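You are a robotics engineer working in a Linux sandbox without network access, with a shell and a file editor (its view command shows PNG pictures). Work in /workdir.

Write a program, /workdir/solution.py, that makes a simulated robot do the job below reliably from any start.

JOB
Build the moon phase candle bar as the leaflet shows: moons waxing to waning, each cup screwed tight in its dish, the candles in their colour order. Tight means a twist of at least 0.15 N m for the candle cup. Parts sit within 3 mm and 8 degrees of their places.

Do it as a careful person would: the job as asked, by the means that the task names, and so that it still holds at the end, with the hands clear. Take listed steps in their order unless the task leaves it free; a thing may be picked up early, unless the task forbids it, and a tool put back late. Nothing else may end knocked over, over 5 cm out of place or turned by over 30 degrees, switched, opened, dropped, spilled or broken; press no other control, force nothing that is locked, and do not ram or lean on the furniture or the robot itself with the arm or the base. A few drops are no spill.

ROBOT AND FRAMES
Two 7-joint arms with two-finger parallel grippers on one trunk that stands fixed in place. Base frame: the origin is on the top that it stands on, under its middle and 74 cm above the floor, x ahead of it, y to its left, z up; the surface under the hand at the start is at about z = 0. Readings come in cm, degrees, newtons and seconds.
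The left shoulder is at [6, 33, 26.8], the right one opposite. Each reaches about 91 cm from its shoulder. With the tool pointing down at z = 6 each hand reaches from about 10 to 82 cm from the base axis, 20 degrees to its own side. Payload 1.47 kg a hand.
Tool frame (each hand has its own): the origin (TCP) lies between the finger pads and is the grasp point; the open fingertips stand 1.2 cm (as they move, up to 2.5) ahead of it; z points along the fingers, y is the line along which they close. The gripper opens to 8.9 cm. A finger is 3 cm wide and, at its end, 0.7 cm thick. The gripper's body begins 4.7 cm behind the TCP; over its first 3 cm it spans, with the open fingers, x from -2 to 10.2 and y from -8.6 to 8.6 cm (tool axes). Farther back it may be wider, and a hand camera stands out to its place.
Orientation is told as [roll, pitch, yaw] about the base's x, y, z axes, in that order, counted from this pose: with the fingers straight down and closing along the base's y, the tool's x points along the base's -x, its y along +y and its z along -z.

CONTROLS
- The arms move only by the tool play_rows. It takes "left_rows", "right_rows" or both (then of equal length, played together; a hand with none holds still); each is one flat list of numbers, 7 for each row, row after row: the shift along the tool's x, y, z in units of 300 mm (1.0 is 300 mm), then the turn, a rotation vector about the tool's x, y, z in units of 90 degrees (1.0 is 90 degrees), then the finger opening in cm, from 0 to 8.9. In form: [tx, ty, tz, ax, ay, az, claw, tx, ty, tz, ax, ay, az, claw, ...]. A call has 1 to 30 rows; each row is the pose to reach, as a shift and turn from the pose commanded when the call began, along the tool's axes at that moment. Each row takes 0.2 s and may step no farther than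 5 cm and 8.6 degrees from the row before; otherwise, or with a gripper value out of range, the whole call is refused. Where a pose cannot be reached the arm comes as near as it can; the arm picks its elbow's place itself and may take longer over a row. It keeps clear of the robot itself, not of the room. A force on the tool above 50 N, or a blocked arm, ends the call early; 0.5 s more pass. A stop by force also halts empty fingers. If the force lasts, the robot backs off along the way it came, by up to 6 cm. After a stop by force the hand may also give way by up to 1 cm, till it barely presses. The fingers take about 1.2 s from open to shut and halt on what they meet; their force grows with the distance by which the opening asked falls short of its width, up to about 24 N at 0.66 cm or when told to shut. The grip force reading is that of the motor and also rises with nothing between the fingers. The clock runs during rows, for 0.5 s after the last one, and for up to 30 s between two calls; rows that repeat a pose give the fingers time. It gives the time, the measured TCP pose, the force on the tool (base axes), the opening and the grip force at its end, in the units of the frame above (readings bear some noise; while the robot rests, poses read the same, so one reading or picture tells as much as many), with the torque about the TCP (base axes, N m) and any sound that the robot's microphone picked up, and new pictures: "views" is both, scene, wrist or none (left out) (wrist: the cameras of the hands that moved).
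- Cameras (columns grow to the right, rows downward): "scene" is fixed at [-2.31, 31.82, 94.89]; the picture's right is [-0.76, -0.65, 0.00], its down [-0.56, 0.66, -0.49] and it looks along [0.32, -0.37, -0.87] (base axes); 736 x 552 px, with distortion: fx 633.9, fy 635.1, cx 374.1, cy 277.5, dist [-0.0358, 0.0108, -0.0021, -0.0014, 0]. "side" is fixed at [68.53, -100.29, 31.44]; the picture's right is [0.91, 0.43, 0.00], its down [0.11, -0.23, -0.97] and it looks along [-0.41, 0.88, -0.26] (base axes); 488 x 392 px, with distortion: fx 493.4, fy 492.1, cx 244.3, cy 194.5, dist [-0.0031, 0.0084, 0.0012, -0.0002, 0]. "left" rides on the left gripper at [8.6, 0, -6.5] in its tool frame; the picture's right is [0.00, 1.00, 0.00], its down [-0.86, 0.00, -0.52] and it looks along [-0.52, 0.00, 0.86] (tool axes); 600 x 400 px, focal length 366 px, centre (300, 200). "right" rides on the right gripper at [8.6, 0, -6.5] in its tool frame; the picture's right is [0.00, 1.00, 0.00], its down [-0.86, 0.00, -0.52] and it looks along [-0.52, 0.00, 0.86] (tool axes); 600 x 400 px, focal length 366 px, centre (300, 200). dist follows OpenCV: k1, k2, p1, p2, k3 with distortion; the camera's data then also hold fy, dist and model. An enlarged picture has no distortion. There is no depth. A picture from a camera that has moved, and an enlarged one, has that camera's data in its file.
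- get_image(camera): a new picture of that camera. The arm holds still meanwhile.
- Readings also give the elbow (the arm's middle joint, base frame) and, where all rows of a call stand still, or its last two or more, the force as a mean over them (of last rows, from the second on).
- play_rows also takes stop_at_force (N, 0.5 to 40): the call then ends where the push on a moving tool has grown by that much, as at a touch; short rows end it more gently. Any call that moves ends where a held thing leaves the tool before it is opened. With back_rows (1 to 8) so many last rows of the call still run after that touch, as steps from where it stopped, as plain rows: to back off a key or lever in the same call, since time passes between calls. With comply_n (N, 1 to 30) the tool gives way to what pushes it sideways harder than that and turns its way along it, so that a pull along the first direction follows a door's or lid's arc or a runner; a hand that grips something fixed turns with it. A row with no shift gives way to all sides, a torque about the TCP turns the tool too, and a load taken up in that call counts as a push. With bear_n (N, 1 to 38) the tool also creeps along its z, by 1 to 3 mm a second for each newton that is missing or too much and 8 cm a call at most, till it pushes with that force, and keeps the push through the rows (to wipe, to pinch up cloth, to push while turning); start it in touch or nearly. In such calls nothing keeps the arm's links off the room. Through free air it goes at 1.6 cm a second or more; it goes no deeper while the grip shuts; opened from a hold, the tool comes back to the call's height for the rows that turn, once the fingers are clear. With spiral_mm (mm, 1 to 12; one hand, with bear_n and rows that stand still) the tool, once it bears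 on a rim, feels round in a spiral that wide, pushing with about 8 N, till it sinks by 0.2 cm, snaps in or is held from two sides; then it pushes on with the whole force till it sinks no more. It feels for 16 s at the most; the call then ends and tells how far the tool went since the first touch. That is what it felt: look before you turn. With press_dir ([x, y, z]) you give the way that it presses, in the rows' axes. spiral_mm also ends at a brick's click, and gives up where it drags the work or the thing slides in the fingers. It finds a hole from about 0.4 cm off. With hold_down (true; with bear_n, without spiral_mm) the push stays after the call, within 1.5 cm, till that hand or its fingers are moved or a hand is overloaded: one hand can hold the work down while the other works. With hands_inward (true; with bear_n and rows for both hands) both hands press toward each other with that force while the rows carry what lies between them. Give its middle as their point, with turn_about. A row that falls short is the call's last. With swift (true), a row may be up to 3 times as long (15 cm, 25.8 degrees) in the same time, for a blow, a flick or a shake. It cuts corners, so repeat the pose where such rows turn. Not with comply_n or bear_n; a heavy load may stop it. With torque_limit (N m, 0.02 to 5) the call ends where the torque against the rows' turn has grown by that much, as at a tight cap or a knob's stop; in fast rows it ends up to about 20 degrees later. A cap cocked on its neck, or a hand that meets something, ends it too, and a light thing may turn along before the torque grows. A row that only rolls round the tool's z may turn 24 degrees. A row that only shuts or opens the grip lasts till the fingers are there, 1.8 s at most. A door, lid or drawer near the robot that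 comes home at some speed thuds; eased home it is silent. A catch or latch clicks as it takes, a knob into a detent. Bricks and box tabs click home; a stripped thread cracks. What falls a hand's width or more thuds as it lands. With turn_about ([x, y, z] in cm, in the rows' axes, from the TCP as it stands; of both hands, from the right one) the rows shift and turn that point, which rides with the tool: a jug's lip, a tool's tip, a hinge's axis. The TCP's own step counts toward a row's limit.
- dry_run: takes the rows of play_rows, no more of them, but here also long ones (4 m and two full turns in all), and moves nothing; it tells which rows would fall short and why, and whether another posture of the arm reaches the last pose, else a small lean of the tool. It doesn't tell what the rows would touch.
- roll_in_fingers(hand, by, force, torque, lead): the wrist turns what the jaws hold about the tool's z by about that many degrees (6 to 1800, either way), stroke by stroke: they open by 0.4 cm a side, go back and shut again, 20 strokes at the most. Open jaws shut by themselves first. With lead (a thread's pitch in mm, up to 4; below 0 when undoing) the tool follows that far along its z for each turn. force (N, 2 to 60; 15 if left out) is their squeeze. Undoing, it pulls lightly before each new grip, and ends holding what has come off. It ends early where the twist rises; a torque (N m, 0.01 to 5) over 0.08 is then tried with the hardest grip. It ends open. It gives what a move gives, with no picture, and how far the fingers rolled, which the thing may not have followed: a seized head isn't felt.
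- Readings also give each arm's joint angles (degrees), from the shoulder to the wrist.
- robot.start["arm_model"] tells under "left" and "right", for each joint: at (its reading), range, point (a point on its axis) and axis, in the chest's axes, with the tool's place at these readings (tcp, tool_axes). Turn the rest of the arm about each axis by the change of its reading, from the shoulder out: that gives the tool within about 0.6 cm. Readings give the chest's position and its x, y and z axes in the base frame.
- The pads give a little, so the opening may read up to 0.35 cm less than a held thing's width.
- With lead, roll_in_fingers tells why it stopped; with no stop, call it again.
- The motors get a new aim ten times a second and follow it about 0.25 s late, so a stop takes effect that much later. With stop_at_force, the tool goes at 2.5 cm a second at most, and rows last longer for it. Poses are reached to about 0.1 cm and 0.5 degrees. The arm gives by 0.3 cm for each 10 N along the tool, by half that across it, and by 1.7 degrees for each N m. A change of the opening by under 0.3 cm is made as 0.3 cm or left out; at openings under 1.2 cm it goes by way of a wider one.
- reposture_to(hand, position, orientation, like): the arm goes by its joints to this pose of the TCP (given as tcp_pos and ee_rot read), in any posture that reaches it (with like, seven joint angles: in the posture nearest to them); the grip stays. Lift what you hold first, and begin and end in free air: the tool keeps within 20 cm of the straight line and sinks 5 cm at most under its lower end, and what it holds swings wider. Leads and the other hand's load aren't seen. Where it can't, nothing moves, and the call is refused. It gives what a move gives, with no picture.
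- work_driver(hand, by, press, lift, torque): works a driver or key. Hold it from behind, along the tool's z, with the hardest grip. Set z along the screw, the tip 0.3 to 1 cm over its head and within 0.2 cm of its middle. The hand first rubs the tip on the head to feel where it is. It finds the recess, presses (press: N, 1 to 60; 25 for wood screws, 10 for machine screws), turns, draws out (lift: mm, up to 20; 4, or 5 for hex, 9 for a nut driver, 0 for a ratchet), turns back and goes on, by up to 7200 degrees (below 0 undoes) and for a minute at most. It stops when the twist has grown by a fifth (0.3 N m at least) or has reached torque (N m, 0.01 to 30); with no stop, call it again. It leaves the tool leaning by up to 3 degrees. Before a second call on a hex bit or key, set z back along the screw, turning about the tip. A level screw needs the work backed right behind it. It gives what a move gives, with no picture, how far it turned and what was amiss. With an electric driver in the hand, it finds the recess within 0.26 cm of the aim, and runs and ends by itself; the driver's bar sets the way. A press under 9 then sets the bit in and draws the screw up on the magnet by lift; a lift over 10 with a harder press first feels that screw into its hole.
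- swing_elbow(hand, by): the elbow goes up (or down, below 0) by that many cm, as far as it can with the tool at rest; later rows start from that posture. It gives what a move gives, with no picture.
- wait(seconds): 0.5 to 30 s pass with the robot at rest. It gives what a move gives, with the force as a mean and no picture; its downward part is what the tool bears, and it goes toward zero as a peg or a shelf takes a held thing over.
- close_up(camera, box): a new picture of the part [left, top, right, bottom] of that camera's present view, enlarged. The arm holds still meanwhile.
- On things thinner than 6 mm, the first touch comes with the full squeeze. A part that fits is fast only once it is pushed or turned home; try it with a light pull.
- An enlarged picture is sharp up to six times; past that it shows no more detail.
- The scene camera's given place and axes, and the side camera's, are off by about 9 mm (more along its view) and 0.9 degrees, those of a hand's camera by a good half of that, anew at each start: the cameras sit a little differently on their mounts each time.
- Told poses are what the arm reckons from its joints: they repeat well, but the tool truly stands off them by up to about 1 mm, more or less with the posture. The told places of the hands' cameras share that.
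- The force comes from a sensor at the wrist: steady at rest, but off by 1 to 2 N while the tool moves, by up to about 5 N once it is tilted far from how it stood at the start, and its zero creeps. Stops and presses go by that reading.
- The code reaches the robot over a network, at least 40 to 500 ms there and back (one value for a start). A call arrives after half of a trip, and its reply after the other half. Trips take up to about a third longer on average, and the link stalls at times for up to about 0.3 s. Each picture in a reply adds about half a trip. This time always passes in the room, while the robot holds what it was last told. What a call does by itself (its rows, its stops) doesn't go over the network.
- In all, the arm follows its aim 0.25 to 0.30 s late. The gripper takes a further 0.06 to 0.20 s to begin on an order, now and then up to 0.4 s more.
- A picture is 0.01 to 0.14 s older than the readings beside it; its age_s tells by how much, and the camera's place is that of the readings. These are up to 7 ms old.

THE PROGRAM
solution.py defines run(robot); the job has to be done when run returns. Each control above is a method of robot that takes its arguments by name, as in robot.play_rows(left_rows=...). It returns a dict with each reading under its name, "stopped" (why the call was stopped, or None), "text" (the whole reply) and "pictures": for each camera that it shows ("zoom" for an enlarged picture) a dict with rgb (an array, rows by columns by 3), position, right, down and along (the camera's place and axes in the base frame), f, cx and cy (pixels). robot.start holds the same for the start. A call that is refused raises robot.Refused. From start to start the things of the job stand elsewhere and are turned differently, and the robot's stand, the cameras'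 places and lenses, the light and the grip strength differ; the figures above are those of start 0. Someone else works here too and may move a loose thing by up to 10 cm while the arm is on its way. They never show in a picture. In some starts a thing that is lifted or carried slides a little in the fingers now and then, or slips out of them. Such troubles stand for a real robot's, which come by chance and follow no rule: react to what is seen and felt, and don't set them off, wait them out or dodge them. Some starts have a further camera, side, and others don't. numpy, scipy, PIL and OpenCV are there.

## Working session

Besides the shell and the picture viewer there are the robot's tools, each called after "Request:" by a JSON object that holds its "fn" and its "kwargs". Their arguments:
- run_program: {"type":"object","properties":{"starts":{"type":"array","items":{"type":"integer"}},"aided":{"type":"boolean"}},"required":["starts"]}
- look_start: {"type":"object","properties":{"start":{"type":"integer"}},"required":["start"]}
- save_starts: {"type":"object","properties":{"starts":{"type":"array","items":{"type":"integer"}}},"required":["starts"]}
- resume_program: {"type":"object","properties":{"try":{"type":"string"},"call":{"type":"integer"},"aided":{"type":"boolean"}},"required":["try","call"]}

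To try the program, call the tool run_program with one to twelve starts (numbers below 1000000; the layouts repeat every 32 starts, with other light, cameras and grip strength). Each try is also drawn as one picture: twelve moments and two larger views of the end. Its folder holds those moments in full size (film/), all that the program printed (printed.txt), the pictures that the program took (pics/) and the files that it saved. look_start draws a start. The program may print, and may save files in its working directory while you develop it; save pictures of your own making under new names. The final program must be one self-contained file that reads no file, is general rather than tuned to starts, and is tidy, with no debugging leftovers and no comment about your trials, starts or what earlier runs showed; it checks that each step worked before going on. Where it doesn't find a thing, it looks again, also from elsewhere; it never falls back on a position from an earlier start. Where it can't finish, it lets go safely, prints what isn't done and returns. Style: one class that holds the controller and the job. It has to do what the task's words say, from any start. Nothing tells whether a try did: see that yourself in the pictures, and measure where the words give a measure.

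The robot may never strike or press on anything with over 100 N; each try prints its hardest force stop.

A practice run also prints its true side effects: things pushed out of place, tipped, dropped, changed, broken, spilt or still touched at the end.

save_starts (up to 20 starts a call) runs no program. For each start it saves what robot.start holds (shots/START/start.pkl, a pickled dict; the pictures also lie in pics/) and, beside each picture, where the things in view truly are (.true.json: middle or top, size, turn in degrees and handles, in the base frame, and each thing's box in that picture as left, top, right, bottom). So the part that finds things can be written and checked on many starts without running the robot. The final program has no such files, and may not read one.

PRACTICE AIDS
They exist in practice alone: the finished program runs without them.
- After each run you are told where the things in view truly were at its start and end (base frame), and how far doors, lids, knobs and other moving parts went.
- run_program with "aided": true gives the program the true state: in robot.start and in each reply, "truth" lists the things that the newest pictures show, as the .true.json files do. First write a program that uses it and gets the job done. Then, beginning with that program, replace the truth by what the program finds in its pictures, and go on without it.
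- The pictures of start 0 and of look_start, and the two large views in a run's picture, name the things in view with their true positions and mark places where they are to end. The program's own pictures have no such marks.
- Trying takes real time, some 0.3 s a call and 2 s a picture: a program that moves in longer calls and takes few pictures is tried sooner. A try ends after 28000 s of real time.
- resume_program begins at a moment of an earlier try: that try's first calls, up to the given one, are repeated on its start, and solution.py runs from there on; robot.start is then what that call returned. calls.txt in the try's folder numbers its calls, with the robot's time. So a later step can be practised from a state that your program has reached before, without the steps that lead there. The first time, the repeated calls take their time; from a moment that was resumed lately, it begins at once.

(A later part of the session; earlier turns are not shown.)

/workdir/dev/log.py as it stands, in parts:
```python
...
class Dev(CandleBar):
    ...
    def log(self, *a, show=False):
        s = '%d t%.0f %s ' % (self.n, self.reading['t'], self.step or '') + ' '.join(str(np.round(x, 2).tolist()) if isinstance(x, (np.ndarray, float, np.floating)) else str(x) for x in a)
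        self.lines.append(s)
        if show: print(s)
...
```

Request:
{"fn": "run_program", "kwargs": {"starts": [11,12,13,14,15,16,18,19,20,21], "aided": true}}

```text
start 11: the program ran to its end; ended at 895 s after 507 calls; force stops 0; side effects: none; picture: runs/031_start11/film.png
truly, at the start (base frame, cm): candle bar middle [18.5, -0.2, 1.7], turned -71.0 degrees; crescent moon middle [38.4, 17.9, 4.1], turned -94.0 degrees; half moon middle [38.4, -38.1, 4.1], turned 94.0 degrees; gibbous moon middle [39.2, 29.1, 4.1], turned -94.0 degrees; full moon middle [38.8, 24.0, 4.1], turned -94.0 degrees; gibbous moon middle [38.0, -32.2, 4.1], turned -86.0 degrees; half moon middle [38.0, 13.4, 4.1], turned 86.0 degrees; crescent moon middle [37.5, -25.2, 4.1], turned -86.0 degrees; drip dish middle [20.4, 39.1, 0.6], turned 15.0 degrees; drip dish middle [51.0, 28.1, 0.6], turned -135.0 degrees; drip dish middle [22.6, -32.5, 0.6], turned -33.0 degrees; drip dish middle [22.1, -47.8, 0.6], turned -94.0 degrees; chime candle middle [36.2, -7.7, 5.6], turned -100.0 degrees; chime candle middle [37.1, -2.6, 5.6], turned -100.0 degrees; chime candle middle [35.3, -12.8, 5.6], turned -100.0 degrees; chime candle middle [38.0, 2.6, 5.6], turned -100.0 degrees
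truly, at the end (base frame, cm): candle bar middle [18.4, 0.7, 1.7], turned -71.0 degrees; crescent moon middle [38.4, 17.9, 4.1], turned -94.0 degrees; half moon middle [38.4, -38.1, 4.1], turned 94.0 degrees; gibbous moon middle [39.2, 29.0, 4.1], turned -94.0 degrees; full moon middle [21.8, 1.8, 4.3], turned -72.0 degrees; gibbous moon middle [38.0, -32.2, 4.1], turned -86.0 degrees; half moon middle [38.0, 13.4, 4.1], turned 86.0 degrees; crescent moon middle [37.5, -25.2, 4.1], turned -86.0 degrees; drip dish middle [11.3, 14.1, 2.8], turned -132.0 degrees; drip dish middle [51.0, 28.1, 0.6], turned -135.0 degrees; drip dish middle [22.6, -32.5, 0.6], turned -33.0 degrees; drip dish middle [20.9, -14.2, 2.7], turned -30.0 degrees; chime candle middle [36.2, -7.7, 5.6], turned -100.0 degrees; chime candle middle [37.1, -2.6, 5.6], turned -100.0 degrees; chime candle middle [35.3, -12.8, 5.6], turned -100.0 degrees; chime candle middle [20.9, -14.3, 8.9], turned -114.0 degrees
cup 1: a pose is out of reach
cup 1: a pose is out of reach
cup 1: a pose is out of reach
cup 1: a pose is out of reach
cup 1: a pose is out of reach
Not done: moon 1, moon 2, moon 3, moon 5, moon 6, moon 7, dish 2, dish 3, cup 1, cup 2, cup 3, candle 1, candle 2, candle 3
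done 5 calls 498 t 894.5 real 2336 cpu 137 MB 298

start 12: the program ran to its end; ended at 1090 s after 528 calls; force stops 0; side effects: none; picture: runs/031_start12/film.png
truly, at the start (base frame, cm): candle bar middle [25.8, -26.6, 1.7], turned -89.0 degrees; crescent moon middle [39.5, 0.6, 4.1], turned -88.0 degrees; half moon middle [37.1, -57.1, 4.1], turned 87.0 degrees; gibbous moon middle [39.1, 11.8, 4.1], turned -88.0 degrees; full moon middle [39.3, 6.8, 4.1], turned -88.0 degrees; gibbous moon middle [37.4, -51.2, 4.1], turned -93.0 degrees; half moon middle [39.7, -3.9, 4.1], turned 92.0 degrees; crescent moon middle [37.8, -44.2, 4.1], turned -93.0 degrees; drip dish middle [24.7, 12.3, 0.6], turned 48.0 degrees; drip dish middle [9.5, -2.7, 0.6], turned -15.0 degrees; drip dish middle [12.5, -43.5, 0.6], turned -79.0 degrees; drip dish middle [26.4, -61.0, 0.6], turned -83.0 degrees; chime candle middle [40.2, -29.6, 5.6], turned -90.0 degrees; chime candle middle [40.2, -24.4, 5.6], turned -90.0 degrees; chime candle middle [40.2, -34.8, 5.6], turned -90.0 degrees; chime candle middle [40.2, -19.2, 5.6], turned -90.0 degrees
truly, at the end (base frame, cm): candle bar middle [25.8, -26.5, 1.7], turned -88.0 degrees; crescent moon middle [39.5, 0.6, 4.1], turned -87.0 degrees; half moon middle [37.1, -57.1, 4.1], turned 87.0 degrees; gibbous moon middle [39.0, 11.8, 4.1], turned -88.0 degrees; full moon middle [29.4, -26.4, 4.3], turned -88.0 degrees; gibbous moon middle [37.4, -51.2, 4.1], turned -93.0 degrees; half moon middle [39.7, -3.9, 4.1], turned 93.0 degrees; crescent moon middle [37.8, -44.2, 4.1], turned -93.0 degrees; drip dish middle [22.9, -11.6, 2.7], turned 20.0 degrees; drip dish middle [9.5, -2.7, 0.6], turned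 -15.0 degrees; drip dish middle [12.5, -43.5, 0.6], turned -79.0 degrees; drip dish middle [23.9, -41.5, 2.7], turned -82.0 degrees; chime candle middle [22.9, -11.5, 8.9], turned -116.0 degrees; chime candle middle [40.2, -24.4, 5.6], turned -90.0 degrees; chime candle middle [40.2, -34.8, 5.6], turned -90.0 degrees; chime candle middle [23.8, -41.5, 8.9], turned -13.0 degrees
cup 4: a pose is out of reach
cup 4: a pose is out of reach
cup 4: a pose is out of reach
Not done: moon 1, moon 2, moon 3, moon 5, moon 6, moon 7, dish 2, dish 3, cup 2, cup 3, candle 2, candle 3
done 7 calls 526 t 1090.0 real 2716 cpu 109 MB 313

start 13: the program ran to its end; ended at 623 s after 302 calls; force stops 0; side effects: none; picture: runs/031_start13/film.png
truly, at the start (base frame, cm): candle bar middle [23.3, -30.9, 1.7], turned -89.0 degrees; crescent moon middle [35.0, -9.2, 4.1], turned -92.0 degrees; half moon middle [34.0, -61.6, 4.1], turned 90.0 degrees; gibbous moon middle [35.4, 2.0, 4.1], turned -92.0 degrees; full moon middle [35.2, -3.1, 4.1], turned -92.0 degrees; gibbous moon middle [34.0, -55.7, 4.1], turned -90.0 degrees; half moon middle [34.9, -13.7, 4.1], turned 88.0 degrees; crescent moon middle [33.9, -48.7, 4.1], turned -90.0 degrees; drip dish middle [49.5, -7.0, 0.6], turned -159.0 degrees; drip dish middle [0.2, -19.6, 0.6], turned -144.0 degrees; drip dish middle [8.3, -70.5, 0.6], turned 134.0 degrees; drip dish middle [42.4, -61.4, 0.6], turned 110.0 degrees; chime candle middle [36.7, -32.2, 5.6], turned -96.0 degrees; chime candle middle [37.2, -27.1, 5.6], turned -96.0 degrees; chime candle middle [36.2, -37.4, 5.6], turned -96.0 degrees; chime candle middle [37.7, -21.9, 5.6], turned -96.0 degrees
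truly, at the end (base frame, cm): candle bar middle [23.4, -30.8, 1.7], turned -88.0 degrees; crescent moon middle [35.0, -9.2, 4.1], turned -92.0 degrees; half moon middle [34.0, -61.6, 4.1], turned 90.0 degrees; gibbous moon middle [35.4, 2.0, 4.1], turned -92.0 degrees; full moon middle [27.0, -30.7, 4.3], turned -88.0 degrees; gibbous moon middle [34.0, -55.7, 4.1], turned -90.0 degrees; half moon middle [34.9, -13.7, 4.1], turned 88.0 degrees; crescent moon middle [33.9, -48.7, 4.1], turned -90.0 degrees; drip dish middle [20.6, -15.8, 2.7], turned -173.0 degrees; drip dish middle [0.2, -19.6, 0.6], turned -144.0 degrees; drip dish middle [21.5, -45.8, 2.7], turned -179.0 degrees; drip dish middle [42.4, -61.4, 0.6], turned 110.0 degrees; chime candle middle [20.6, -15.8, 8.9], turned -124.0 degrees; chime candle middle [37.2, -27.1, 5.6], turned -96.0 degrees; chime candle middle [36.2, -37.4, 5.6], turned -96.0 degrees; chime candle middle [21.5, -45.8, 8.9], turned -33.0 degrees
Not done: moon 1, moon 2, moon 3, moon 5, moon 6, moon 7, dish 2, dish 3, cup 2, cup 3, candle 2, candle 3
done 7 calls 301 t 622.6 real 1711 cpu 40 MB 256

start 14: the program ran to its end; ended at 623 s after 302 calls; force stops 0; side effects: none; picture: runs/031_start14/film.png
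truly, at the start (base frame, cm): candle bar middle [24.6, -9.8, 1.7], turned -89.0 degrees; crescent moon middle [38.5, 11.6, 4.1], turned -90.0 degrees; half moon middle [41.7, -41.4, 4.1], turned 76.0 degrees; gibbous moon middle [38.5, 22.8, 4.1], turned -90.0 degrees; full moon middle [38.5, 17.8, 4.1], turned -90.0 degrees; gibbous moon middle [43.2, -35.7, 4.1], turned -104.0 degrees; half moon middle [38.5, 7.2, 4.1], turned 90.0 degrees; crescent moon middle [44.9, -28.9, 4.1], turned -104.0 degrees; drip dish middle [54.7, 11.6, 0.6], turned 3.0 degrees; drip dish middle [26.3, 28.2, 0.6], turned -84.0 degrees; drip dish middle [7.7, -9.4, 0.6], turned -59.0 degrees; drip dish middle [8.7, -23.2, 0.6], turned 138.0 degrees; chime candle middle [36.1, -11.3, 5.6], turned -94.0 degrees; chime candle middle [36.4, -6.1, 5.6], turned -94.0 degrees; chime candle middle [35.7, -16.4, 5.6], turned -94.0 degrees; chime candle middle [36.8, -0.9, 5.6], turned -94.0 degrees
truly, at the end (base frame, cm): candle bar middle [24.6, -9.6, 1.7], turned -89.0 degrees; crescent moon middle [38.5, 11.7, 4.1], turned -90.0 degrees; half moon middle [41.7, -41.4, 4.1], turned 76.0 degrees; gibbous moon middle [38.5, 22.8, 4.1], turned -90.0 degrees; full moon middle [28.2, -9.6, 4.3], turned -90.0 degrees; gibbous moon middle [43.2, -35.7, 4.1], turned -104.0 degrees; half moon middle [38.5, 7.2, 4.1], turned 90.0 degrees; crescent moon middle [44.9, -28.9, 4.1], turned -104.0 degrees; drip dish middle [54.7, 11.6, 0.6], turned 3.0 degrees; drip dish middle [22.0, 5.4, 2.7], turned -99.0 degrees; drip dish middle [7.7, -9.4, 0.6], turned -59.0 degrees; drip dish middle [22.5, -24.6, 2.7], turned 65.0 degrees; chime candle middle [22.0, 5.3, 8.9], turned -108.0 degrees; chime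 candle middle [36.4, -6.1, 5.6], turned -94.0 degrees; chime candle middle [35.7, -16.4, 5.6], turned -94.0 degrees; chime candle middle [22.4, -24.6, 8.9], turned -59.0 degrees
Not done: moon 1, moon 2, moon 3, moon 5, moon 6, moon 7, dish 2, dish 3, cup 2, cup 3, candle 2, candle 3
done 7 calls 297 t 623.4 real 1677 cpu 40 MB 272

start 15: the program ran to its end; ended at 791 s after 401 calls; force stops 0; side effects: none; picture: runs/031_start15/film.png
truly, at the start (base frame, cm): candle bar middle [27.3, 8.0, 1.7], turned -88.0 degrees; crescent moon middle [38.5, 26.6, 4.1], turned -90.0 degrees; half moon middle [38.5, -26.5, 4.1], turned 90.0 degrees; gibbous moon middle [38.5, 37.8, 4.1], turned -90.0 degrees; full moon middle [38.5, 32.8, 4.1], turned -90.0 degrees; gibbous moon middle [38.5, -20.6, 4.1], turned -90.0 degrees; half moon middle [38.5, 22.1, 4.1], turned 90.0 degrees; crescent moon middle [38.5, -13.6, 4.1], turned -90.0 degrees; drip dish middle [11.4, 14.4, 0.6], turned -36.0 degrees; drip dish middle [52.4, 38.0, 0.6], turned -107.0 degrees; drip dish middle [13.1, 0.3, 0.6], turned -73.0 degrees; drip dish middle [47.9, -31.2, 0.6], turned -75.0 degrees; chime candle middle [40.6, 2.4, 5.6], turned -78.0 degrees; chime candle middle [39.5, 7.5, 5.6], turned -78.0 degrees; chime candle middle [41.7, -2.7, 5.6], turned -78.0 degrees; chime candle middle [38.4, 12.6, 5.6], turned -78.0 degrees
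truly, at the end (base frame, cm): candle bar middle [27.3, 8.0, 1.7], turned -88.0 degrees; crescent moon middle [38.5, 26.6, 4.1], turned -90.0 degrees; half moon middle [38.5, -26.5, 4.1], turned 90.0 degrees; gibbous moon middle [38.5, 37.8, 4.1], turned -90.0 degrees; full moon middle [30.9, 8.1, 4.3], turned -88.0 degrees; gibbous moon middle [38.5, -20.6, 4.1], turned -90.0 degrees; half moon middle [38.5, 22.1, 4.1], turned 90.0 degrees; crescent moon middle [38.5, -13.6, 4.1], turned -90.0 degrees; drip dish middle [11.4, 14.4, 0.6], turned -36.0 degrees; drip dish middle [24.4, 22.9, 2.7], turned 179.0 degrees; drip dish middle [13.1, 0.3, 0.6], turned -73.0 degrees; drip dish middle [25.4, -7.1, 2.7], turned -13.0 degrees; chime candle middle [24.5, 23.0, 8.9], turned -151.0 degrees; chime candle middle [39.5, 7.5, 5.6], turned -78.0 degrees; chime candle middle [41.7, -2.7, 5.6], turned -78.0 degrees; chime candle middle [25.4, -7.1, 8.9], turned -121.0 degrees
cup 4: the cup could not be brought within reach
Not done: moon 1, moon 2, moon 3, moon 5, moon 6, moon 7, dish 2, dish 3, cup 2, cup 3, candle 2, candle 3
done 7 calls 400 t 791.0 real 2057 cpu 81 MB 268

start 16: the program ran to its end; ended at 780 s after 388 calls; force stops 0; side effects: none; picture: runs/031_start16/film.png
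truly, at the start (base frame, cm): candle bar middle [23.7, 13.4, 1.7], turned -91.0 degrees; crescent moon middle [40.5, 39.2, 4.1], turned -108.0 degrees; half moon middle [40.3, -13.9, 4.1], turned 88.0 degrees; gibbous moon middle [43.9, 49.9, 4.1], turned -108.0 degrees; full moon middle [42.4, 45.1, 4.1], turned -108.0 degrees; gibbous moon middle [40.4, -8.0, 4.1], turned -92.0 degrees; half moon middle [39.2, 34.9, 4.1], turned 72.0 degrees; crescent moon middle [40.7, -1.0, 4.1], turned -92.0 degrees; drip dish middle [39.9, 58.9, 0.6], turned 7.0 degrees; drip dish middle [2.4, 42.6, 0.6], turned 108.0 degrees; drip dish middle [21.9, -15.3, 0.6], turned 145.0 degrees; drip dish middle [4.4, -10.3, 0.6], turned 7.0 degrees; chime candle middle [38.2, 13.8, 5.6], turned -82.0 degrees; chime candle middle [37.4, 18.9, 5.6], turned -82.0 degrees; chime candle middle [38.9, 8.7, 5.6], turned -82.0 degrees; chime candle middle [36.7, 24.1, 5.6], turned -82.0 degrees
truly, at the end (base frame, cm): candle bar middle [23.8, 13.5, 1.7], turned -91.0 degrees; crescent moon middle [40.5, 39.2, 4.1], turned -108.0 degrees; half moon middle [40.3, -13.9, 4.1], turned 88.0 degrees; gibbous moon middle [43.9, 49.9, 4.1], turned -108.0 degrees; full moon middle [27.4, 13.5, 4.3], turned 89.0 degrees; gibbous moon middle [40.4, -8.0, 4.1], turned -92.0 degrees; half moon middle [39.2, 34.9, 4.1], turned 72.0 degrees; crescent moon middle [40.7, -1.0, 4.1], turned -92.0 degrees; drip dish middle [21.7, 28.5, 2.7], turned 8.0 degrees; drip dish middle [2.4, 42.6, 0.6], turned 108.0 degrees; drip dish middle [21.2, -1.5, 2.7], turned 160.0 degrees; drip dish middle [4.4, -10.3, 0.6], turned 7.0 degrees; chime candle middle [21.6, 28.5, 8.9], turned 4.0 degrees; chime candle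 middle [37.4, 18.9, 5.6], turned -82.0 degrees; chime candle middle [38.9, 8.7, 5.6], turned -82.0 degrees; chime candle middle [21.2, -1.5, 8.9], turned -68.0 degrees
cup 1: the cup is not where it was
Not done: moon 1, moon 2, moon 3, moon 5, moon 6, moon 7, dish 2, dish 3, cup 2, cup 3, candle 2, candle 3
done 7 calls 387 t 780.2 real 2193 cpu 64 MB 286

start 18: the program ran to its end; ended at 752 s after 452 calls; force stops 0; side effects: none; picture: runs/031_start18/film.png
truly, at the start (base frame, cm): candle bar middle [27.1, 11.6, 1.7], turned -91.0 degrees; crescent moon middle [38.5, 36.6, 4.1], turned -90.0 degrees; half moon middle [48.7, -5.3, 4.1], turned 98.0 degrees; gibbous moon middle [38.5, 47.8, 4.1], turned -90.0 degrees; full moon middle [38.5, 42.8, 4.1], turned -90.0 degrees; gibbous moon middle [47.9, 0.6, 4.1], turned -82.0 degrees; half moon middle [38.5, 32.1, 4.1], turned 90.0 degrees; crescent moon middle [46.8, 7.5, 4.1], turned -82.0 degrees; drip dish middle [19.7, 51.6, 0.6], turned 44.0 degrees; drip dish middle [46.1, 25.8, 0.6], turned -15.0 degrees; drip dish middle [41.7, -16.8, 0.6], turned -175.0 degrees; drip dish middle [10.3, 4.3, 0.6], turned -128.0 degrees; chime candle middle [38.0, 10.5, 5.6], turned -86.0 degrees; chime candle middle [37.7, 15.7, 5.6], turned -86.0 degrees; chime candle middle [38.4, 5.3, 5.6], turned -86.0 degrees; chime candle middle [37.3, 20.9, 5.6], turned -86.0 degrees
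truly, at the end (base frame, cm): candle bar middle [27.4, 11.7, 1.7], turned -91.0 degrees; crescent moon middle [38.5, 36.6, 4.1], turned -90.0 degrees; half moon middle [48.7, -5.3, 4.1], turned 98.0 degrees; gibbous moon middle [38.5, 47.8, 4.1], turned -90.0 degrees; full moon middle [31.0, 11.7, 4.3], turned 88.0 degrees; gibbous moon middle [47.9, 0.6, 4.1], turned -82.0 degrees; half moon middle [38.5, 32.1, 4.1], turned 90.0 degrees; crescent moon middle [46.8, 7.5, 4.1], turned -82.0 degrees; drip dish middle [25.4, 26.8, 2.7], turned 28.0 degrees; drip dish middle [46.1, 25.8, 0.6], turned -15.0 degrees; drip dish middle [24.6, -3.2, 2.8], turned -176.0 degrees; drip dish middle [10.3, 4.3, 0.6], turned -128.0 degrees; chime candle middle [25.4, 26.8, 8.9], turned -148.0 degrees; chime candle middle [37.7, 15.7, 5.6], turned -86.0 degrees; chime candle middle [38.4, 5.3, 5.6], turned -86.0 degrees; chime candle middle [37.3, 20.8, 5.6], turned -86.0 degrees
cup 4: neither end of the cup can be seen
cup 4: neither end of the cup can be seen
cup 4: neither end of the cup can be seen
cup 4: neither end of the cup can be seen
cup 4: neither end of the cup can be seen
Not done: moon 1, moon 2, moon 3, moon 5, moon 6, moon 7, dish 2, dish 3, cup 2, cup 3, cup 4, candle 2, candle 3, candle 4
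done 5 calls 451 t 752.2 real 1885 cpu 75 MB 283

start 19: the program ran to its end; ended at 1426 s after 497 calls; force stops 1, the hardest at 50 N; side effects: none; picture: runs/031_start19/film.png
truly, at the start (base frame, cm): candle bar middle [22.7, -24.5, 1.7], turned -89.0 degrees; crescent moon middle [35.4, 3.9, 4.1], turned -83.0 degrees; half moon middle [35.2, -56.2, 4.1], turned 96.0 degrees; gibbous moon middle [34.0, 15.1, 4.1], turned -83.0 degrees; full moon middle [34.6, 10.0, 4.1], turned -83.0 degrees; gibbous moon middle [34.5, -50.4, 4.1], turned -84.0 degrees; half moon middle [35.9, -0.5, 4.1], turned 97.0 degrees; crescent moon middle [33.7, -43.4, 4.1], turned -84.0 degrees; drip dish middle [30.2, 27.3, 0.6], turned 127.0 degrees; drip dish middle [12.1, 10.6, 0.6], turned 9.0 degrees; drip dish middle [19.4, -51.4, 0.6], turned 20.0 degrees; drip dish middle [3.0, -45.3, 0.6], turned -106.0 degrees; chime candle middle [34.6, -21.0, 5.6], turned -86.0 degrees; chime candle middle [34.3, -15.8, 5.6], turned -86.0 degrees; chime candle middle [35.0, -26.2, 5.6], turned -86.0 degrees; chime candle middle [33.9, -10.6, 5.6], turned -86.0 degrees
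truly, at the end (base frame, cm): candle bar middle [22.7, -24.5, 1.7], turned -89.0 degrees; crescent moon middle [35.4, 3.9, 4.1], turned -83.0 degrees; half moon middle [35.2, -56.2, 4.1], turned 96.0 degrees; gibbous moon middle [34.0, 15.1, 4.1], turned -83.0 degrees; full moon middle [26.3, -24.4, 4.3], turned -88.0 degrees; gibbous moon middle [34.5, -50.4, 4.1], turned -84.0 degrees; half moon middle [35.9, -0.5, 4.1], turned 97.0 degrees; crescent moon middle [33.7, -43.4, 4.1], turned -84.0 degrees; drip dish middle [20.0, -9.6, 2.7], turned 158.0 degrees; drip dish middle [12.1, 10.6, 0.6], turned 9.0 degrees; drip dish middle [20.7, -39.5, 2.7], turned -37.0 degrees; drip dish middle [20.7, -39.5, 3.8], turned 173.0 degrees; chime candle middle [34.6, -21.0, 5.6], turned -86.0 degrees; chime candle middle [34.3, -15.8, 5.6], turned -86.0 degrees; chime candle middle [35.0, -26.2, 5.6], turned -86.0 degrees; chime candle middle [33.9, -10.6, 5.6], turned -86.0 degrees
dish 4: the arm was stopped on its way
cup 4: the cup is not in the hand
cup 4: the cup does not go into its place
^
  File "solution.py", line 1507, in job
    if kind not in BENEATH or (BENEATH[kind], index) in c.done: c.achieve((kind, index))
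                                                                ~~~~~~~~~^^^^^^^^^^^^^^^
  File "solution.py", line 1355, in achieve
    self.place(key)
    ~~~~~~~~~~^^^^^
  File "solution.py", line 1480, in place
    if time.time() - T0 > LIMIT: raise RuntimeError('dev limit')
                                 ^^^^^^^^^^^^^^^^^^^^^^^^^^^^^^^
RuntimeError: dev limit

done 4 calls 492 t 1426.2 real 4859 cpu 113 MB 330

start 20: the program ran to its end; ended at 742 s after 311 calls; force stops 0; side effects: none; picture: runs/031_start20/film.png
truly, at the start (base frame, cm): candle bar middle [27.3, -15.0, 1.7], turned -91.0 degrees; crescent moon middle [37.8, 9.8, 4.1], turned -89.0 degrees; half moon middle [46.2, -45.9, 4.1], turned 82.0 degrees; gibbous moon middle [37.7, 21.0, 4.1], turned -89.0 degrees; full moon middle [37.7, 15.9, 4.1], turned -89.0 degrees; gibbous moon middle [47.1, -40.1, 4.1], turned -98.0 degrees; half moon middle [37.9, 5.3, 4.1], turned 91.0 degrees; crescent moon middle [48.0, -33.2, 4.1], turned -98.0 degrees; drip dish middle [47.2, 5.2, 0.6], turned -125.0 degrees; drip dish middle [11.1, -9.3, 0.6], turned 32.0 degrees; drip dish middle [21.5, -55.7, 0.6], turned 167.0 degrees; drip dish middle [33.3, -46.0, 0.6], turned 22.0 degrees; chime candle middle [41.8, -17.5, 5.6], turned -101.0 degrees; chime candle middle [42.8, -12.4, 5.6], turned -101.0 degrees; chime candle middle [40.9, -22.6, 5.6], turned -101.0 degrees; chime candle middle [43.8, -7.3, 5.6], turned -101.0 degrees
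truly, at the end (base frame, cm): candle bar middle [27.3, -14.9, 1.7], turned -91.0 degrees; crescent moon middle [37.8, 9.8, 4.1], turned -89.0 degrees; half moon middle [46.2, -45.9, 4.1], turned 82.0 degrees; gibbous moon middle [37.7, 21.0, 4.1], turned -89.0 degrees; full moon middle [30.9, -15.0, 4.3], turned -92.0 degrees; gibbous moon middle [47.1, -40.1, 4.1], turned -98.0 degrees; half moon middle [37.9, 5.3, 4.1], turned 91.0 degrees; crescent moon middle [48.0, -33.2, 4.1], turned -98.0 degrees; drip dish middle [25.2, 0.1, 2.7], turned -167.0 degrees; drip dish middle [11.1, -9.3, 0.6], turned 32.0 degrees; drip dish middle [24.6, -29.8, 2.7], turned -122.0 degrees; drip dish middle [33.3, -46.0, 0.6], turned 22.0 degrees; chime candle middle [25.2, 0.2, 8.9], turned -117.0 degrees; chime candle middle [42.8, -12.4, 5.6], turned -101.0 degrees; chime candle middle [40.9, -22.6, 5.6], turned -101.0 degrees; chime candle middle [24.5, -29.8, 8.9], turned -99.0 degrees
Not done: moon 1, moon 2, moon 3, moon 5, moon 6, moon 7, dish 2, dish 3, cup 2, cup 3, candle 2, candle 3
done 7 calls 310 t 741.8 real 1990 cpu 72 MB 274

start 21: the program ran to its end; ended at 1245 s after 679 calls; force stops 0; side effects: none; picture: runs/031_start21/film.png
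truly, at the start (base frame, cm): candle bar middle [26.7, -15.2, 1.7], turned -91.0 degrees; crescent moon middle [37.9, 7.7, 4.1], turned -92.0 degrees; half moon middle [37.8, -47.3, 4.1], turned 85.0 degrees; gibbous moon middle [38.4, 18.9, 4.1], turned -92.0 degrees; full moon middle [38.2, 13.8, 4.1], turned -92.0 degrees; gibbous moon middle [38.4, -41.4, 4.1], turned -95.0 degrees; half moon middle [37.7, 3.2, 4.1], turned 88.0 degrees; crescent moon middle [39.0, -34.4, 4.1], turned -95.0 degrees; drip dish middle [18.4, 28.4, 0.6], turned -67.0 degrees; drip dish middle [51.5, 5.4, 0.6], turned -143.0 degrees; drip dish middle [19.0, -49.3, 0.6], turned 158.0 degrees; drip dish middle [50.9, -55.8, 0.6], turned 26.0 degrees; chime candle middle [40.5, -17.7, 5.6], turned -112.0 degrees; chime candle middle [42.5, -12.9, 5.6], turned -112.0 degrees; chime candle middle [38.5, -22.5, 5.6], turned -112.0 degrees; chime candle middle [44.4, -8.1, 5.6], turned -112.0 degrees
truly, at the end (base frame, cm): candle bar middle [26.7, -15.4, 1.7], turned -91.0 degrees; crescent moon middle [37.9, 7.7, 4.1], turned -92.0 degrees; half moon middle [37.8, -47.3, 4.1], turned 85.0 degrees; gibbous moon middle [38.4, 18.9, 4.1], turned -92.0 degrees; full moon middle [30.3, -15.4, 4.3], turned -91.0 degrees; gibbous moon middle [38.4, -41.4, 4.1], turned -95.0 degrees; half moon middle [37.7, 3.2, 4.1], turned 88.0 degrees; crescent moon middle [39.0, -34.4, 4.1], turned -95.0 degrees; drip dish middle [24.6, -0.4, 2.7], turned -128.0 degrees; drip dish middle [51.5, 5.4, 0.6], turned -143.0 degrees; drip dish middle [19.0, -49.3, 0.6], turned 158.0 degrees; drip dish middle [24.1, -30.3, 2.8], turned 86.0 degrees; chime candle middle [40.5, -17.7, 5.6], turned -112.0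 degrees; chime candle middle [42.5, -12.9, 5.6], turned -112.0 degrees; chime candle middle [38.5, -22.5, 5.6], turned -112.0 degrees; chime candle middle [44.4, -8.1, 5.6], turned -112.0 degrees
cup 1: the arm cannot get there
cup 1: the arm cannot get there
cup 1: the cup is not where it was
cup 4: the cup neither tightens nor comes off
cup 4: the cup does not go into its place
^
  File "solution.py", line 1507, in job
    if kind not in BENEATH or (BENEATH[kind], index) in c.done: c.achieve((kind, index))
                                                                ~~~~~~~~~^^^^^^^^^^^^^^^
  File "solution.py", line 1355, in achieve
    self.place(key)
    ~~~~~~~~~~^^^^^
  File "solution.py", line 1480, in place
    if time.time() - T0 > LIMIT: raise RuntimeError('dev limit')
                                 ^^^^^^^^^^^^^^^^^^^^^^^^^^^^^^^
RuntimeError: dev limit

done 4 calls 608 t 1245.3 real 3142 cpu 215 MB 294
```

```bash
cd /workdir; cat > lg.sh <<'EOF'
#!/bin/bash
# usage: lg.sh run start step-regex
grep -E " ($3) " runs/$1_start$2/log.txt | grep -v "the force on the tool changed\|SNAP fit" | sed 's/stopped play_rows stopped in row//; s/ None / /; s/inspect_/i_/; s/, /,/g' | cut -c1-${4:-170}
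EOF
chmod +x lg.sh; ./lg.sh 031 19 "dish3|cup3" | head -70
```

```text
108 t159 dish3 SNAP real 422
108 t159 dish3 take right dish cost 1.5 tilt -20.0 q [-60,-14,0,154,6,59,11]
109 t162 dish3 vias 1
117 t172 dish3 sight take dish [19.43,-51.38,0.0] ax [0.0,0.0,1.0] d [0.06,0.15] score 0.93
121 t181 dish3 held w 5.17
123 t183 dish3 stopped reposture_to stopped (right hand): the held thing left the tool; the commanded pose [20.51,-39.55,12.06] F [-0.6,0.6,0.0] w 4.4
123 t183 dish3 SETBACK the arm was stopped on its way
123 t183 dish3 put back
125 t186 dish3 SNAP survey
151 t215 dish3 bar d [-0.01,0.01] -0.09
151 t215 dish3 stock 12 5s cagr(35,-21)65 caye(34,-16)68 care(35,-26)62 cabl(34,-11)66 mocr(34,-43)78 mogi(34,15)77 mogi(34,-50)77 mocr(35,4)75 moha(35,-56)74 moha(36,-1)
176 t246 dish3 bar d [-0.0,0.02] 0.04
176 t246 dish3 stock 24 7s cagr(35,-21)66 caye(34,-16)65 care(35,-26)62 cabl(34,-11)64 mogi(34,-50)83 moha(36,-1)78 moha(35,-56)77 mocr(34,-43)76 mogi(34,15)75 moha(35,4)
176 t246 dish3 SNAP real 645
176 t246 dish3 take right dish cost 2.28 tilt -38.0 q [-104,-8,0,154,0,72,0]
183 t262 dish3 sight take dish [3.02,-45.22,0.0] ax [0.0,0.0,1.0] d [0.06,0.17] score 0.84
187 t272 dish3 held w 5.19
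191 t274 dish3 bar d [-0.0,-0.0] 0.33
193 t279 dish3 lower 1.21 F [-0.9,1.0,0.1]
194 t281 dish3 press {} 1.18 off [-0.02,-0.04]
195 t293 dish3  5 (right hand): it sank and bears again,or is held fro [20.5,-39.75,5.95] F [-1.2,1.4,0.2] w 4.99
195 t293 dish3 spiral text ['the right tool went since the first touch: [-0.23,0.18,-0.35]','stopped in row 5 (right hand): it sank and bears again,or is held from two si
195 t293 dish3 press {'spiral_mm': 3} 0.82 off [-0.27,0.12]
198 t296 dish3 bar d [-0.11,-0.02] 0.0
198 t296 dish3 shows ('dish',3) [0.13]
200 t299 dish3 bar d [0.05,0.03] -0.09
200 t299 dish3 shows ('dish',3) [0.46]
253 t473 cup3 SNAP real 1284
259 t482 cup3 sight i_cup cup [22.75,-66.32,1.2] ax [0.75,0.66,0.0] d [0.05,0.13] score 0.89
261 t485 cup3 sight i_cup cup [22.79,-66.38,1.2] ax [0.74,0.67,0.0] d [0.04,-0.06] score 0.88
261 t485 cup3 stage to [6.0,-60.0,1.55] ax [0.0,0.0,1.0]
261 t485 cup3 take right cup cost 6.96 tilt 45.0 q [-27,7,-3,142,-51,60,145]
265 t493 cup3 sight take cup [22.83,-66.49,1.2] ax [0.76,0.65,0.0] d [0.04,-0.11] score 0.82
269 t502 cup3 held w 2.4
275 t513 cup3 lower -0.12 F [-0.8,1.3,0.1]
279 t518 cup3 sight i_cup cup [6.15,-60.08,1.55] ax [0.0,0.0,1.0] d [0.15,-0.08] score 0.85
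281 t520 cup3 sight i_cup cup [6.07,-60.07,1.55] ax [0.0,0.0,1.0] d [-0.08,0.01] score 0.86
281 t520 cup3 stage to [46.0,-48.0,1.2] ax [1.0,0.0,0.0]
281 t520 cup3 take right cup cost 1.48 tilt -35.0 q [-90,14,0,125,0,77,0]
285 t542 cup3 sight take cup [6.11,-60.18,1.55] ax [0.0,0.0,-1.0] d [0.04,-0.11] score 0.85
289 t550 cup3  6 (right hand): the held thing left the tool; the comma [6.2,-61.69,6.88] F [-0.7,0.7,0.1] w 1.32
289 t550 cup3 SETBACK the cup is not in the hand
291 t554 cup3 SNAP survey
319 t585 cup3 bar d [-0.05,-0.0] -0.13
319 t585 cup3 stock 12 6s cagr(35,-21)65 caye(34,-16)69 care(35,-26)61 cabl(34,-11)68 mogi(34,-50)78 moha(35,-56)77 mogi(34,15)75 mocr(34,-43)75 moha(36,-1)73 mocr(35,4)7
344 t619 cup3 bar d [-0.04,0.01] 0.0
344 t619 cup3 stock 24 10s cagr(35,-21)66 caye(34,-16)65 care(35,-26)64 cabl(34,-11)64 mogi(34,-50)82 moha(36,-1)78 moha(35,-56)75 moha(35,4)75 mogi(34,15)74 mocr(34,-43)
344 t619 cup3 SNAP real 1631
349 t636 cup3 sight i_cup cup [6.09,-59.98,1.55] ax [0.0,0.0,1.0] d [0.0,0.01] score 0.83
351 t638 cup3 sight i_cup cup [6.09,-59.97,1.55] ax [0.0,0.0,1.0] d [0.0,0.0] score 0.83
351 t638 cup3 take right cup cost 2.12 tilt 0.0 q [-90,-30,0,166,0,44,0]
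355 t642 cup3 sight take cup [6.12,-59.95,1.55] ax [0.0,0.0,1.0] d [0.03,0.03] score 0.86
359 t652 cup3 held w 2.35
360 t652 cup3 vias 1
363 t657 cup3 REFUSED reposture_to it found no way there; nothing moved
368 t661 cup3 bar d [-0.05,-0.09] -0.03
370 t666 cup3 lower 0.79 F [0.2,-0.1,0.6]
371 t668 cup3 press {} 0.77 off [0.05,-0.04]
372 t685 cup3 spiral text ['the right tool went since the first touch: [-0.27,0.0,-0.08]']
372 t685 cup3 press {'spiral_mm': 3} 0.67 off [-0.21,-0.03]
374 t751 cup3 ['fingers rolled: 560.0','strokes: 7'] [20.39,-39.65,7.68]
375 t817 cup3 stopped roll_in_fingers the force on the tool passed its limit at 50 N (the readings are from  [19.82,-39.82,7.52] F [1.0,-6.2,-0.1] w 2.35
375 t817 cup3 ['fingers rolled: 420.0','strokes: 8'] [19.82,-39.82,7.52]
376 t881 cup3 ['fingers rolled: 420.0','strokes: 7'] [19.93,-39.8,7.67]
377 t924 cup3 ['fingers rolled: 300.0','strokes: 5'] [19.92,-39.8,7.72]
381 t933 cup3 vias 1
383 t937 cup3 REFUSED reposture_to it found no way there; nothing moved
387 t944 cup3 REFUSED reposture_to it found no way there; nothing moved
392 t949 cup3 bar d [0.19,0.14] 0.36
394 t954 cup3 lower 0.62 F [0.1,0.0,0.6]
```

```bash
cd /workdir && ./lg.sh 031 21 "cup0|cup3" 150 | grep -v "bar d\|stock\|vias\|SNAP" | head -120
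```

```text
149 t223 cup0 sight i_cup cup [19.68,9.95,1.2] ax [-0.89,0.45,0.0] d [0.09,-0.11] score 0.84
151 t226 cup0 sight i_cup cup [19.57,10.11,1.2] ax [-0.89,0.46,0.0] d [-0.1,0.16] score 0.84
151 t226 cup0 stage to [26.0,16.0,1.55] ax [0.0,0.0,1.0]
151 t226 cup0 take left cup cost 6.49 tilt -25.0 q [3,-59,56,169,-120,-42,-20]
159 t242 cup0 REFUSED reposture_to it found no way there; nothing moved
160 t243 cup0 REFUSED reposture_to it found no way there; nothing moved
161 t245 cup0 REFUSED reposture_to it found no way there; nothing moved
162 t246 cup0 REFUSED reposture_to it found no way there; nothing moved
162 t246 cup0 BLOCKED left the arm cannot get there [2,-56,54,167,-117,-36,-18] -> [3,-59,56,169,-120,-42,-20]
162 t246 cup0 stage to [26.0,16.0,1.55] ax [0.0,0.0,1.0]
162 t246 cup0 take left cup cost 13.99 tilt -25.0 q [3,-59,56,169,-120,-42,-20]
163 t251 cup0 REFUSED reposture_to it found no way there; nothing moved
164 t252 cup0 REFUSED reposture_to it found no way there; nothing moved
164 t252 cup0 REFUSED reposture_to it found no way there; nothing moved
165 t253 cup0 REFUSED reposture_to it found no way there; nothing moved
166 t254 cup0 REFUSED reposture_to it found no way there; nothing moved
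166 t254 cup0 REFUSED reposture_to it found no way there; nothing moved
166 t254 cup0 BLOCKED left the arm cannot get there [3,-56,55,168,-120,-39,-18] -> [3,-59,56,169,-120,-42,-20]
166 t254 cup0 stage to [26.0,16.0,1.55] ax [0.0,0.0,1.0]
166 t254 cup0 take left cup cost 21.99 tilt -25.0 q [3,-59,56,169,-120,-42,-20]
167 t259 cup0 REFUSED reposture_to it found no way there; nothing moved
167 t259 cup0 REFUSED reposture_to it found no way there; nothing moved
167 t259 cup0 REFUSED reposture_to it found no way there; nothing moved
168 t260 cup0 REFUSED reposture_to it found no way there; nothing moved
169 t261 cup0 REFUSED reposture_to it found no way there; nothing moved
170 t262 cup0 REFUSED reposture_to it found no way there; nothing moved
170 t262 cup0 BLOCKED left the arm cannot get there [4,-56,55,168,-121,-38,-17] -> [3,-59,56,169,-120,-42,-20]
170 t262 cup0 stage to [26.0,16.0,1.55] ax [0.0,0.0,1.0]
170 t262 cup0 take left cup cost 29.99 tilt -25.0 q [3,-59,56,169,-120,-42,-20]
171 t267 cup0 REFUSED reposture_to it found no way there; nothing moved
171 t267 cup0 REFUSED reposture_to it found no way there; nothing moved
171 t267 cup0 REFUSED reposture_to it found no way there; nothing moved
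171 t267 cup0 REFUSED reposture_to it found no way there; nothing moved
171 t267 cup0 REFUSED reposture_to it found no way there; nothing moved
172 t268 cup0 REFUSED reposture_to it found no way there; nothing moved
172 t268 cup0 BLOCKED left the arm cannot get there [4,-56,55,168,-121,-38,-17] -> [3,-59,56,169,-120,-42,-20]
172 t268 cup0 stage to [26.0,16.0,1.55] ax [0.0,0.0,1.0]
172 t268 cup0 take left cup cost 37.99 tilt -25.0 q [3,-59,56,169,-120,-42,-20]
173 t274 cup0 REFUSED reposture_to it found no way there; nothing moved
173 t274 cup0 REFUSED reposture_to it found no way there; nothing moved
173 t274 cup0 REFUSED reposture_to it found no way there; nothing moved
173 t274 cup0 REFUSED reposture_to it found no way there; nothing moved
173 t274 cup0 REFUSED reposture_to it found no way there; nothing moved
173 t274 cup0 REFUSED reposture_to it found no way there; nothing moved
173 t274 cup0 BLOCKED left the arm cannot get there [4,-56,55,168,-121,-38,-17] -> [3,-59,56,169,-120,-42,-20]
173 t274 cup0 stage to [26.0,16.0,1.55] ax [0.0,0.0,1.0]
173 t274 cup0 take left cup cost 45.99 tilt -25.0 q [3,-59,56,169,-120,-42,-20]
174 t280 cup0 REFUSED reposture_to it found no way there; nothing moved
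174 t280 cup0 REFUSED reposture_to it found no way there; nothing moved
174 t280 cup0 REFUSED reposture_to it found no way there; nothing moved
174 t280 cup0 REFUSED reposture_to it found no way there; nothing moved
174 t280 cup0 REFUSED reposture_to it found no way there; nothing moved
174 t280 cup0 REFUSED reposture_to it found no way there; nothing moved
174 t280 cup0 BLOCKED left the arm cannot get there [4,-56,55,168,-121,-38,-17] -> [3,-59,56,169,-120,-42,-20]
174 t280 cup0 SETBACK the arm cannot get there
206 t324 cup0 sight i_cup cup [19.57,10.13,1.2] ax [-0.89,0.45,0.0] d [-0.06,-0.05] score 0.84
208 t326 cup0 sight i_cup cup [19.56,10.13,1.2] ax [-0.89,0.45,0.0] d [-0.01,0.0] score 0.84
208 t326 cup0 stage to [50.0,18.0,1.55] ax [0.0,0.0,1.0]
208 t326 cup0 take left cup cost 53.78 tilt -25.0 q [2,-60,57,169,-118,-43,-21]
216 t346 cup0 REFUSED reposture_to it found no way there; nothing moved
217 t347 cup0 REFUSED reposture_to it found no way there; nothing moved
218 t348 cup0 REFUSED reposture_to it found no way there; nothing moved
219 t350 cup0 REFUSED reposture_to it found no way there; nothing moved
219 t350 cup0 BLOCKED left the arm cannot get there [1,-57,54,167,-116,-37,-18] -> [2,-60,57,169,-118,-43,-21]
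219 t350 cup0 stage to [50.0,18.0,1.55] ax [0.0,0.0,1.0]
219 t350 cup0 take left cup cost 61.28 tilt -25.0 q [2,-60,57,169,-118,-43,-21]
220 t356 cup0 REFUSED reposture_to it found no way there; nothing moved
221 t357 cup0 REFUSED reposture_to it found no way there; nothing moved
221 t357 cup0 REFUSED reposture_to it found no way there; nothing moved
222 t358 cup0 REFUSED reposture_to it found no way there; nothing moved
223 t359 cup0 REFUSED reposture_to it found no way there; nothing moved
224 t360 cup0 REFUSED reposture_to it found no way there; nothing moved
224 t360 cup0 BLOCKED left the arm cannot get there [2,-58,56,168,-120,-40,-18] -> [2,-60,57,169,-118,-43,-21]
224 t360 cup0 stage to [50.0,18.0,1.55] ax [0.0,0.0,1.0]
224 t360 cup0 take left cup cost 69.28 tilt -25.0 q [2,-60,57,169,-118,-43,-21]
225 t366 cup0 REFUSED reposture_to it found no way there; nothing moved
225 t366 cup0 REFUSED reposture_to it found no way there; nothing moved
225 t366 cup0 REFUSED reposture_to it found no way there; nothing moved
226 t367 cup0 REFUSED reposture_to it found no way there; nothing moved
226 t367 cup0 REFUSED reposture_to it found no way there; nothing moved
227 t368 cup0 REFUSED reposture_to it found no way there; nothing moved
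227 t368 cup0 BLOCKED left the arm cannot get there [3,-57,56,168,-120,-40,-17] -> [2,-60,57,169,-118,-43,-21]
227 t368 cup0 stage to [50.0,18.0,1.55] ax [0.0,0.0,1.0]
227 t368 cup0 take left cup cost 77.28 tilt -25.0 q [2,-60,57,169,-118,-43,-21]
228 t375 cup0 REFUSED reposture_to it found no way there; nothing moved
228 t375 cup0 REFUSED reposture_to it found no way there; nothing moved
228 t375 cup0 REFUSED reposture_to it found no way there; nothing moved
228 t375 cup0 REFUSED reposture_to it found no way there; nothing moved
228 t375 cup0 REFUSED reposture_to it found no way there; nothing moved
229 t376 cup0 REFUSED reposture_to it found no way there; nothing moved
229 t376 cup0 BLOCKED left the arm cannot get there [4,-57,55,168,-121,-39,-16] -> [2,-60,57,169,-118,-43,-21]
229 t376 cup0 stage to [50.0,18.0,1.55] ax [0.0,0.0,1.0]
229 t376 cup0 take left cup cost 85.28 tilt -25.0 q [2,-60,57,169,-118,-43,-21]
230 t383 cup0 REFUSED reposture_to it found no way there; nothing moved
230 t383 cup0 REFUSED reposture_to it found no way there; nothing moved
230 t383 cup0 REFUSED reposture_to it found no way there; nothing moved
230 t383 cup0 REFUSED reposture_to it found no way there; nothing moved
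230 t383 cup0 REFUSED reposture_to it found no way there; nothing moved
230 t383 cup0 REFUSED reposture_to it found no way there; nothing moved
230 t383 cup0 BLOCKED left the arm cannot get there [4,-57,55,168,-121,-39,-16] -> [2,-60,57,169,-118,-43,-21]
230 t383 cup0 stage to [50.0,18.0,1.55] ax [0.0,0.0,1.0]
230 t383 cup0 take left cup cost 93.28 tilt -25.0 q [2,-60,57,169,-118,-43,-21]
231 t390 cup0 REFUSED reposture_to it found no way there; nothing moved
231 t390 cup0 REFUSED reposture_to it found no way there; nothing moved
231 t390 cup0 REFUSED reposture_to it found no way there; nothing moved
231 t390 cup0 REFUSED reposture_to it found no way there; nothing moved
231 t390 cup0 REFUSED reposture_to it found no way there; nothing moved
231 t390 cup0 REFUSED reposture_to it found no way there; nothing moved
231 t390 cup0 BLOCKED left the arm cannot get there [4,-57,55,168,-121,-39,-16] -> [2,-60,57,169,-118,-43,-21]
231 t390 cup0 SETBACK the arm cannot get there
263 t436 cup0 sight i_cup cup [19.53,10.06,1.2] ax [-0.89,0.46,0.0] d [-0.03,-0.05] score 0.84
265 t439 cup0 sight i_cup cup [19.54,10.05,1.2] ax [-0.89,0.45,0.0] d [0.0,-0.01] score 0.84
265 t439 cup0 stage to [50.0,18.0,1.2] ax [0.87,0.5,0.0]
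265 t439 cup0 take right cup cost 1.03 tilt 0.0 q [73,8,0,131,0,41,-81]
269 t474 cup0 sight take cup [19.73,10.09,1.2] ax [-0.89,0.45,0.0] d [0.19,0.04] score 0.89
273 t483 cup0 held w 2.36
279 t492 cup0 lower -0.01 F [0.0,0.0,0.0]
287 t506 cup0 sight i_cup cup [50.32,18.06,1.2] ax [0.5,0.87,0.0] d [0.32,0.06] score 0.87
289 t508 cup0 sight i_cup cup [50.31,17.93,1.2] ax [0.48,0.88,0.0] d [-0.02,-0.12] score 0.85
289 t508 cup0 stage to [58.0,16.0,1.55] ax [0.0,0.0,1.0]
```

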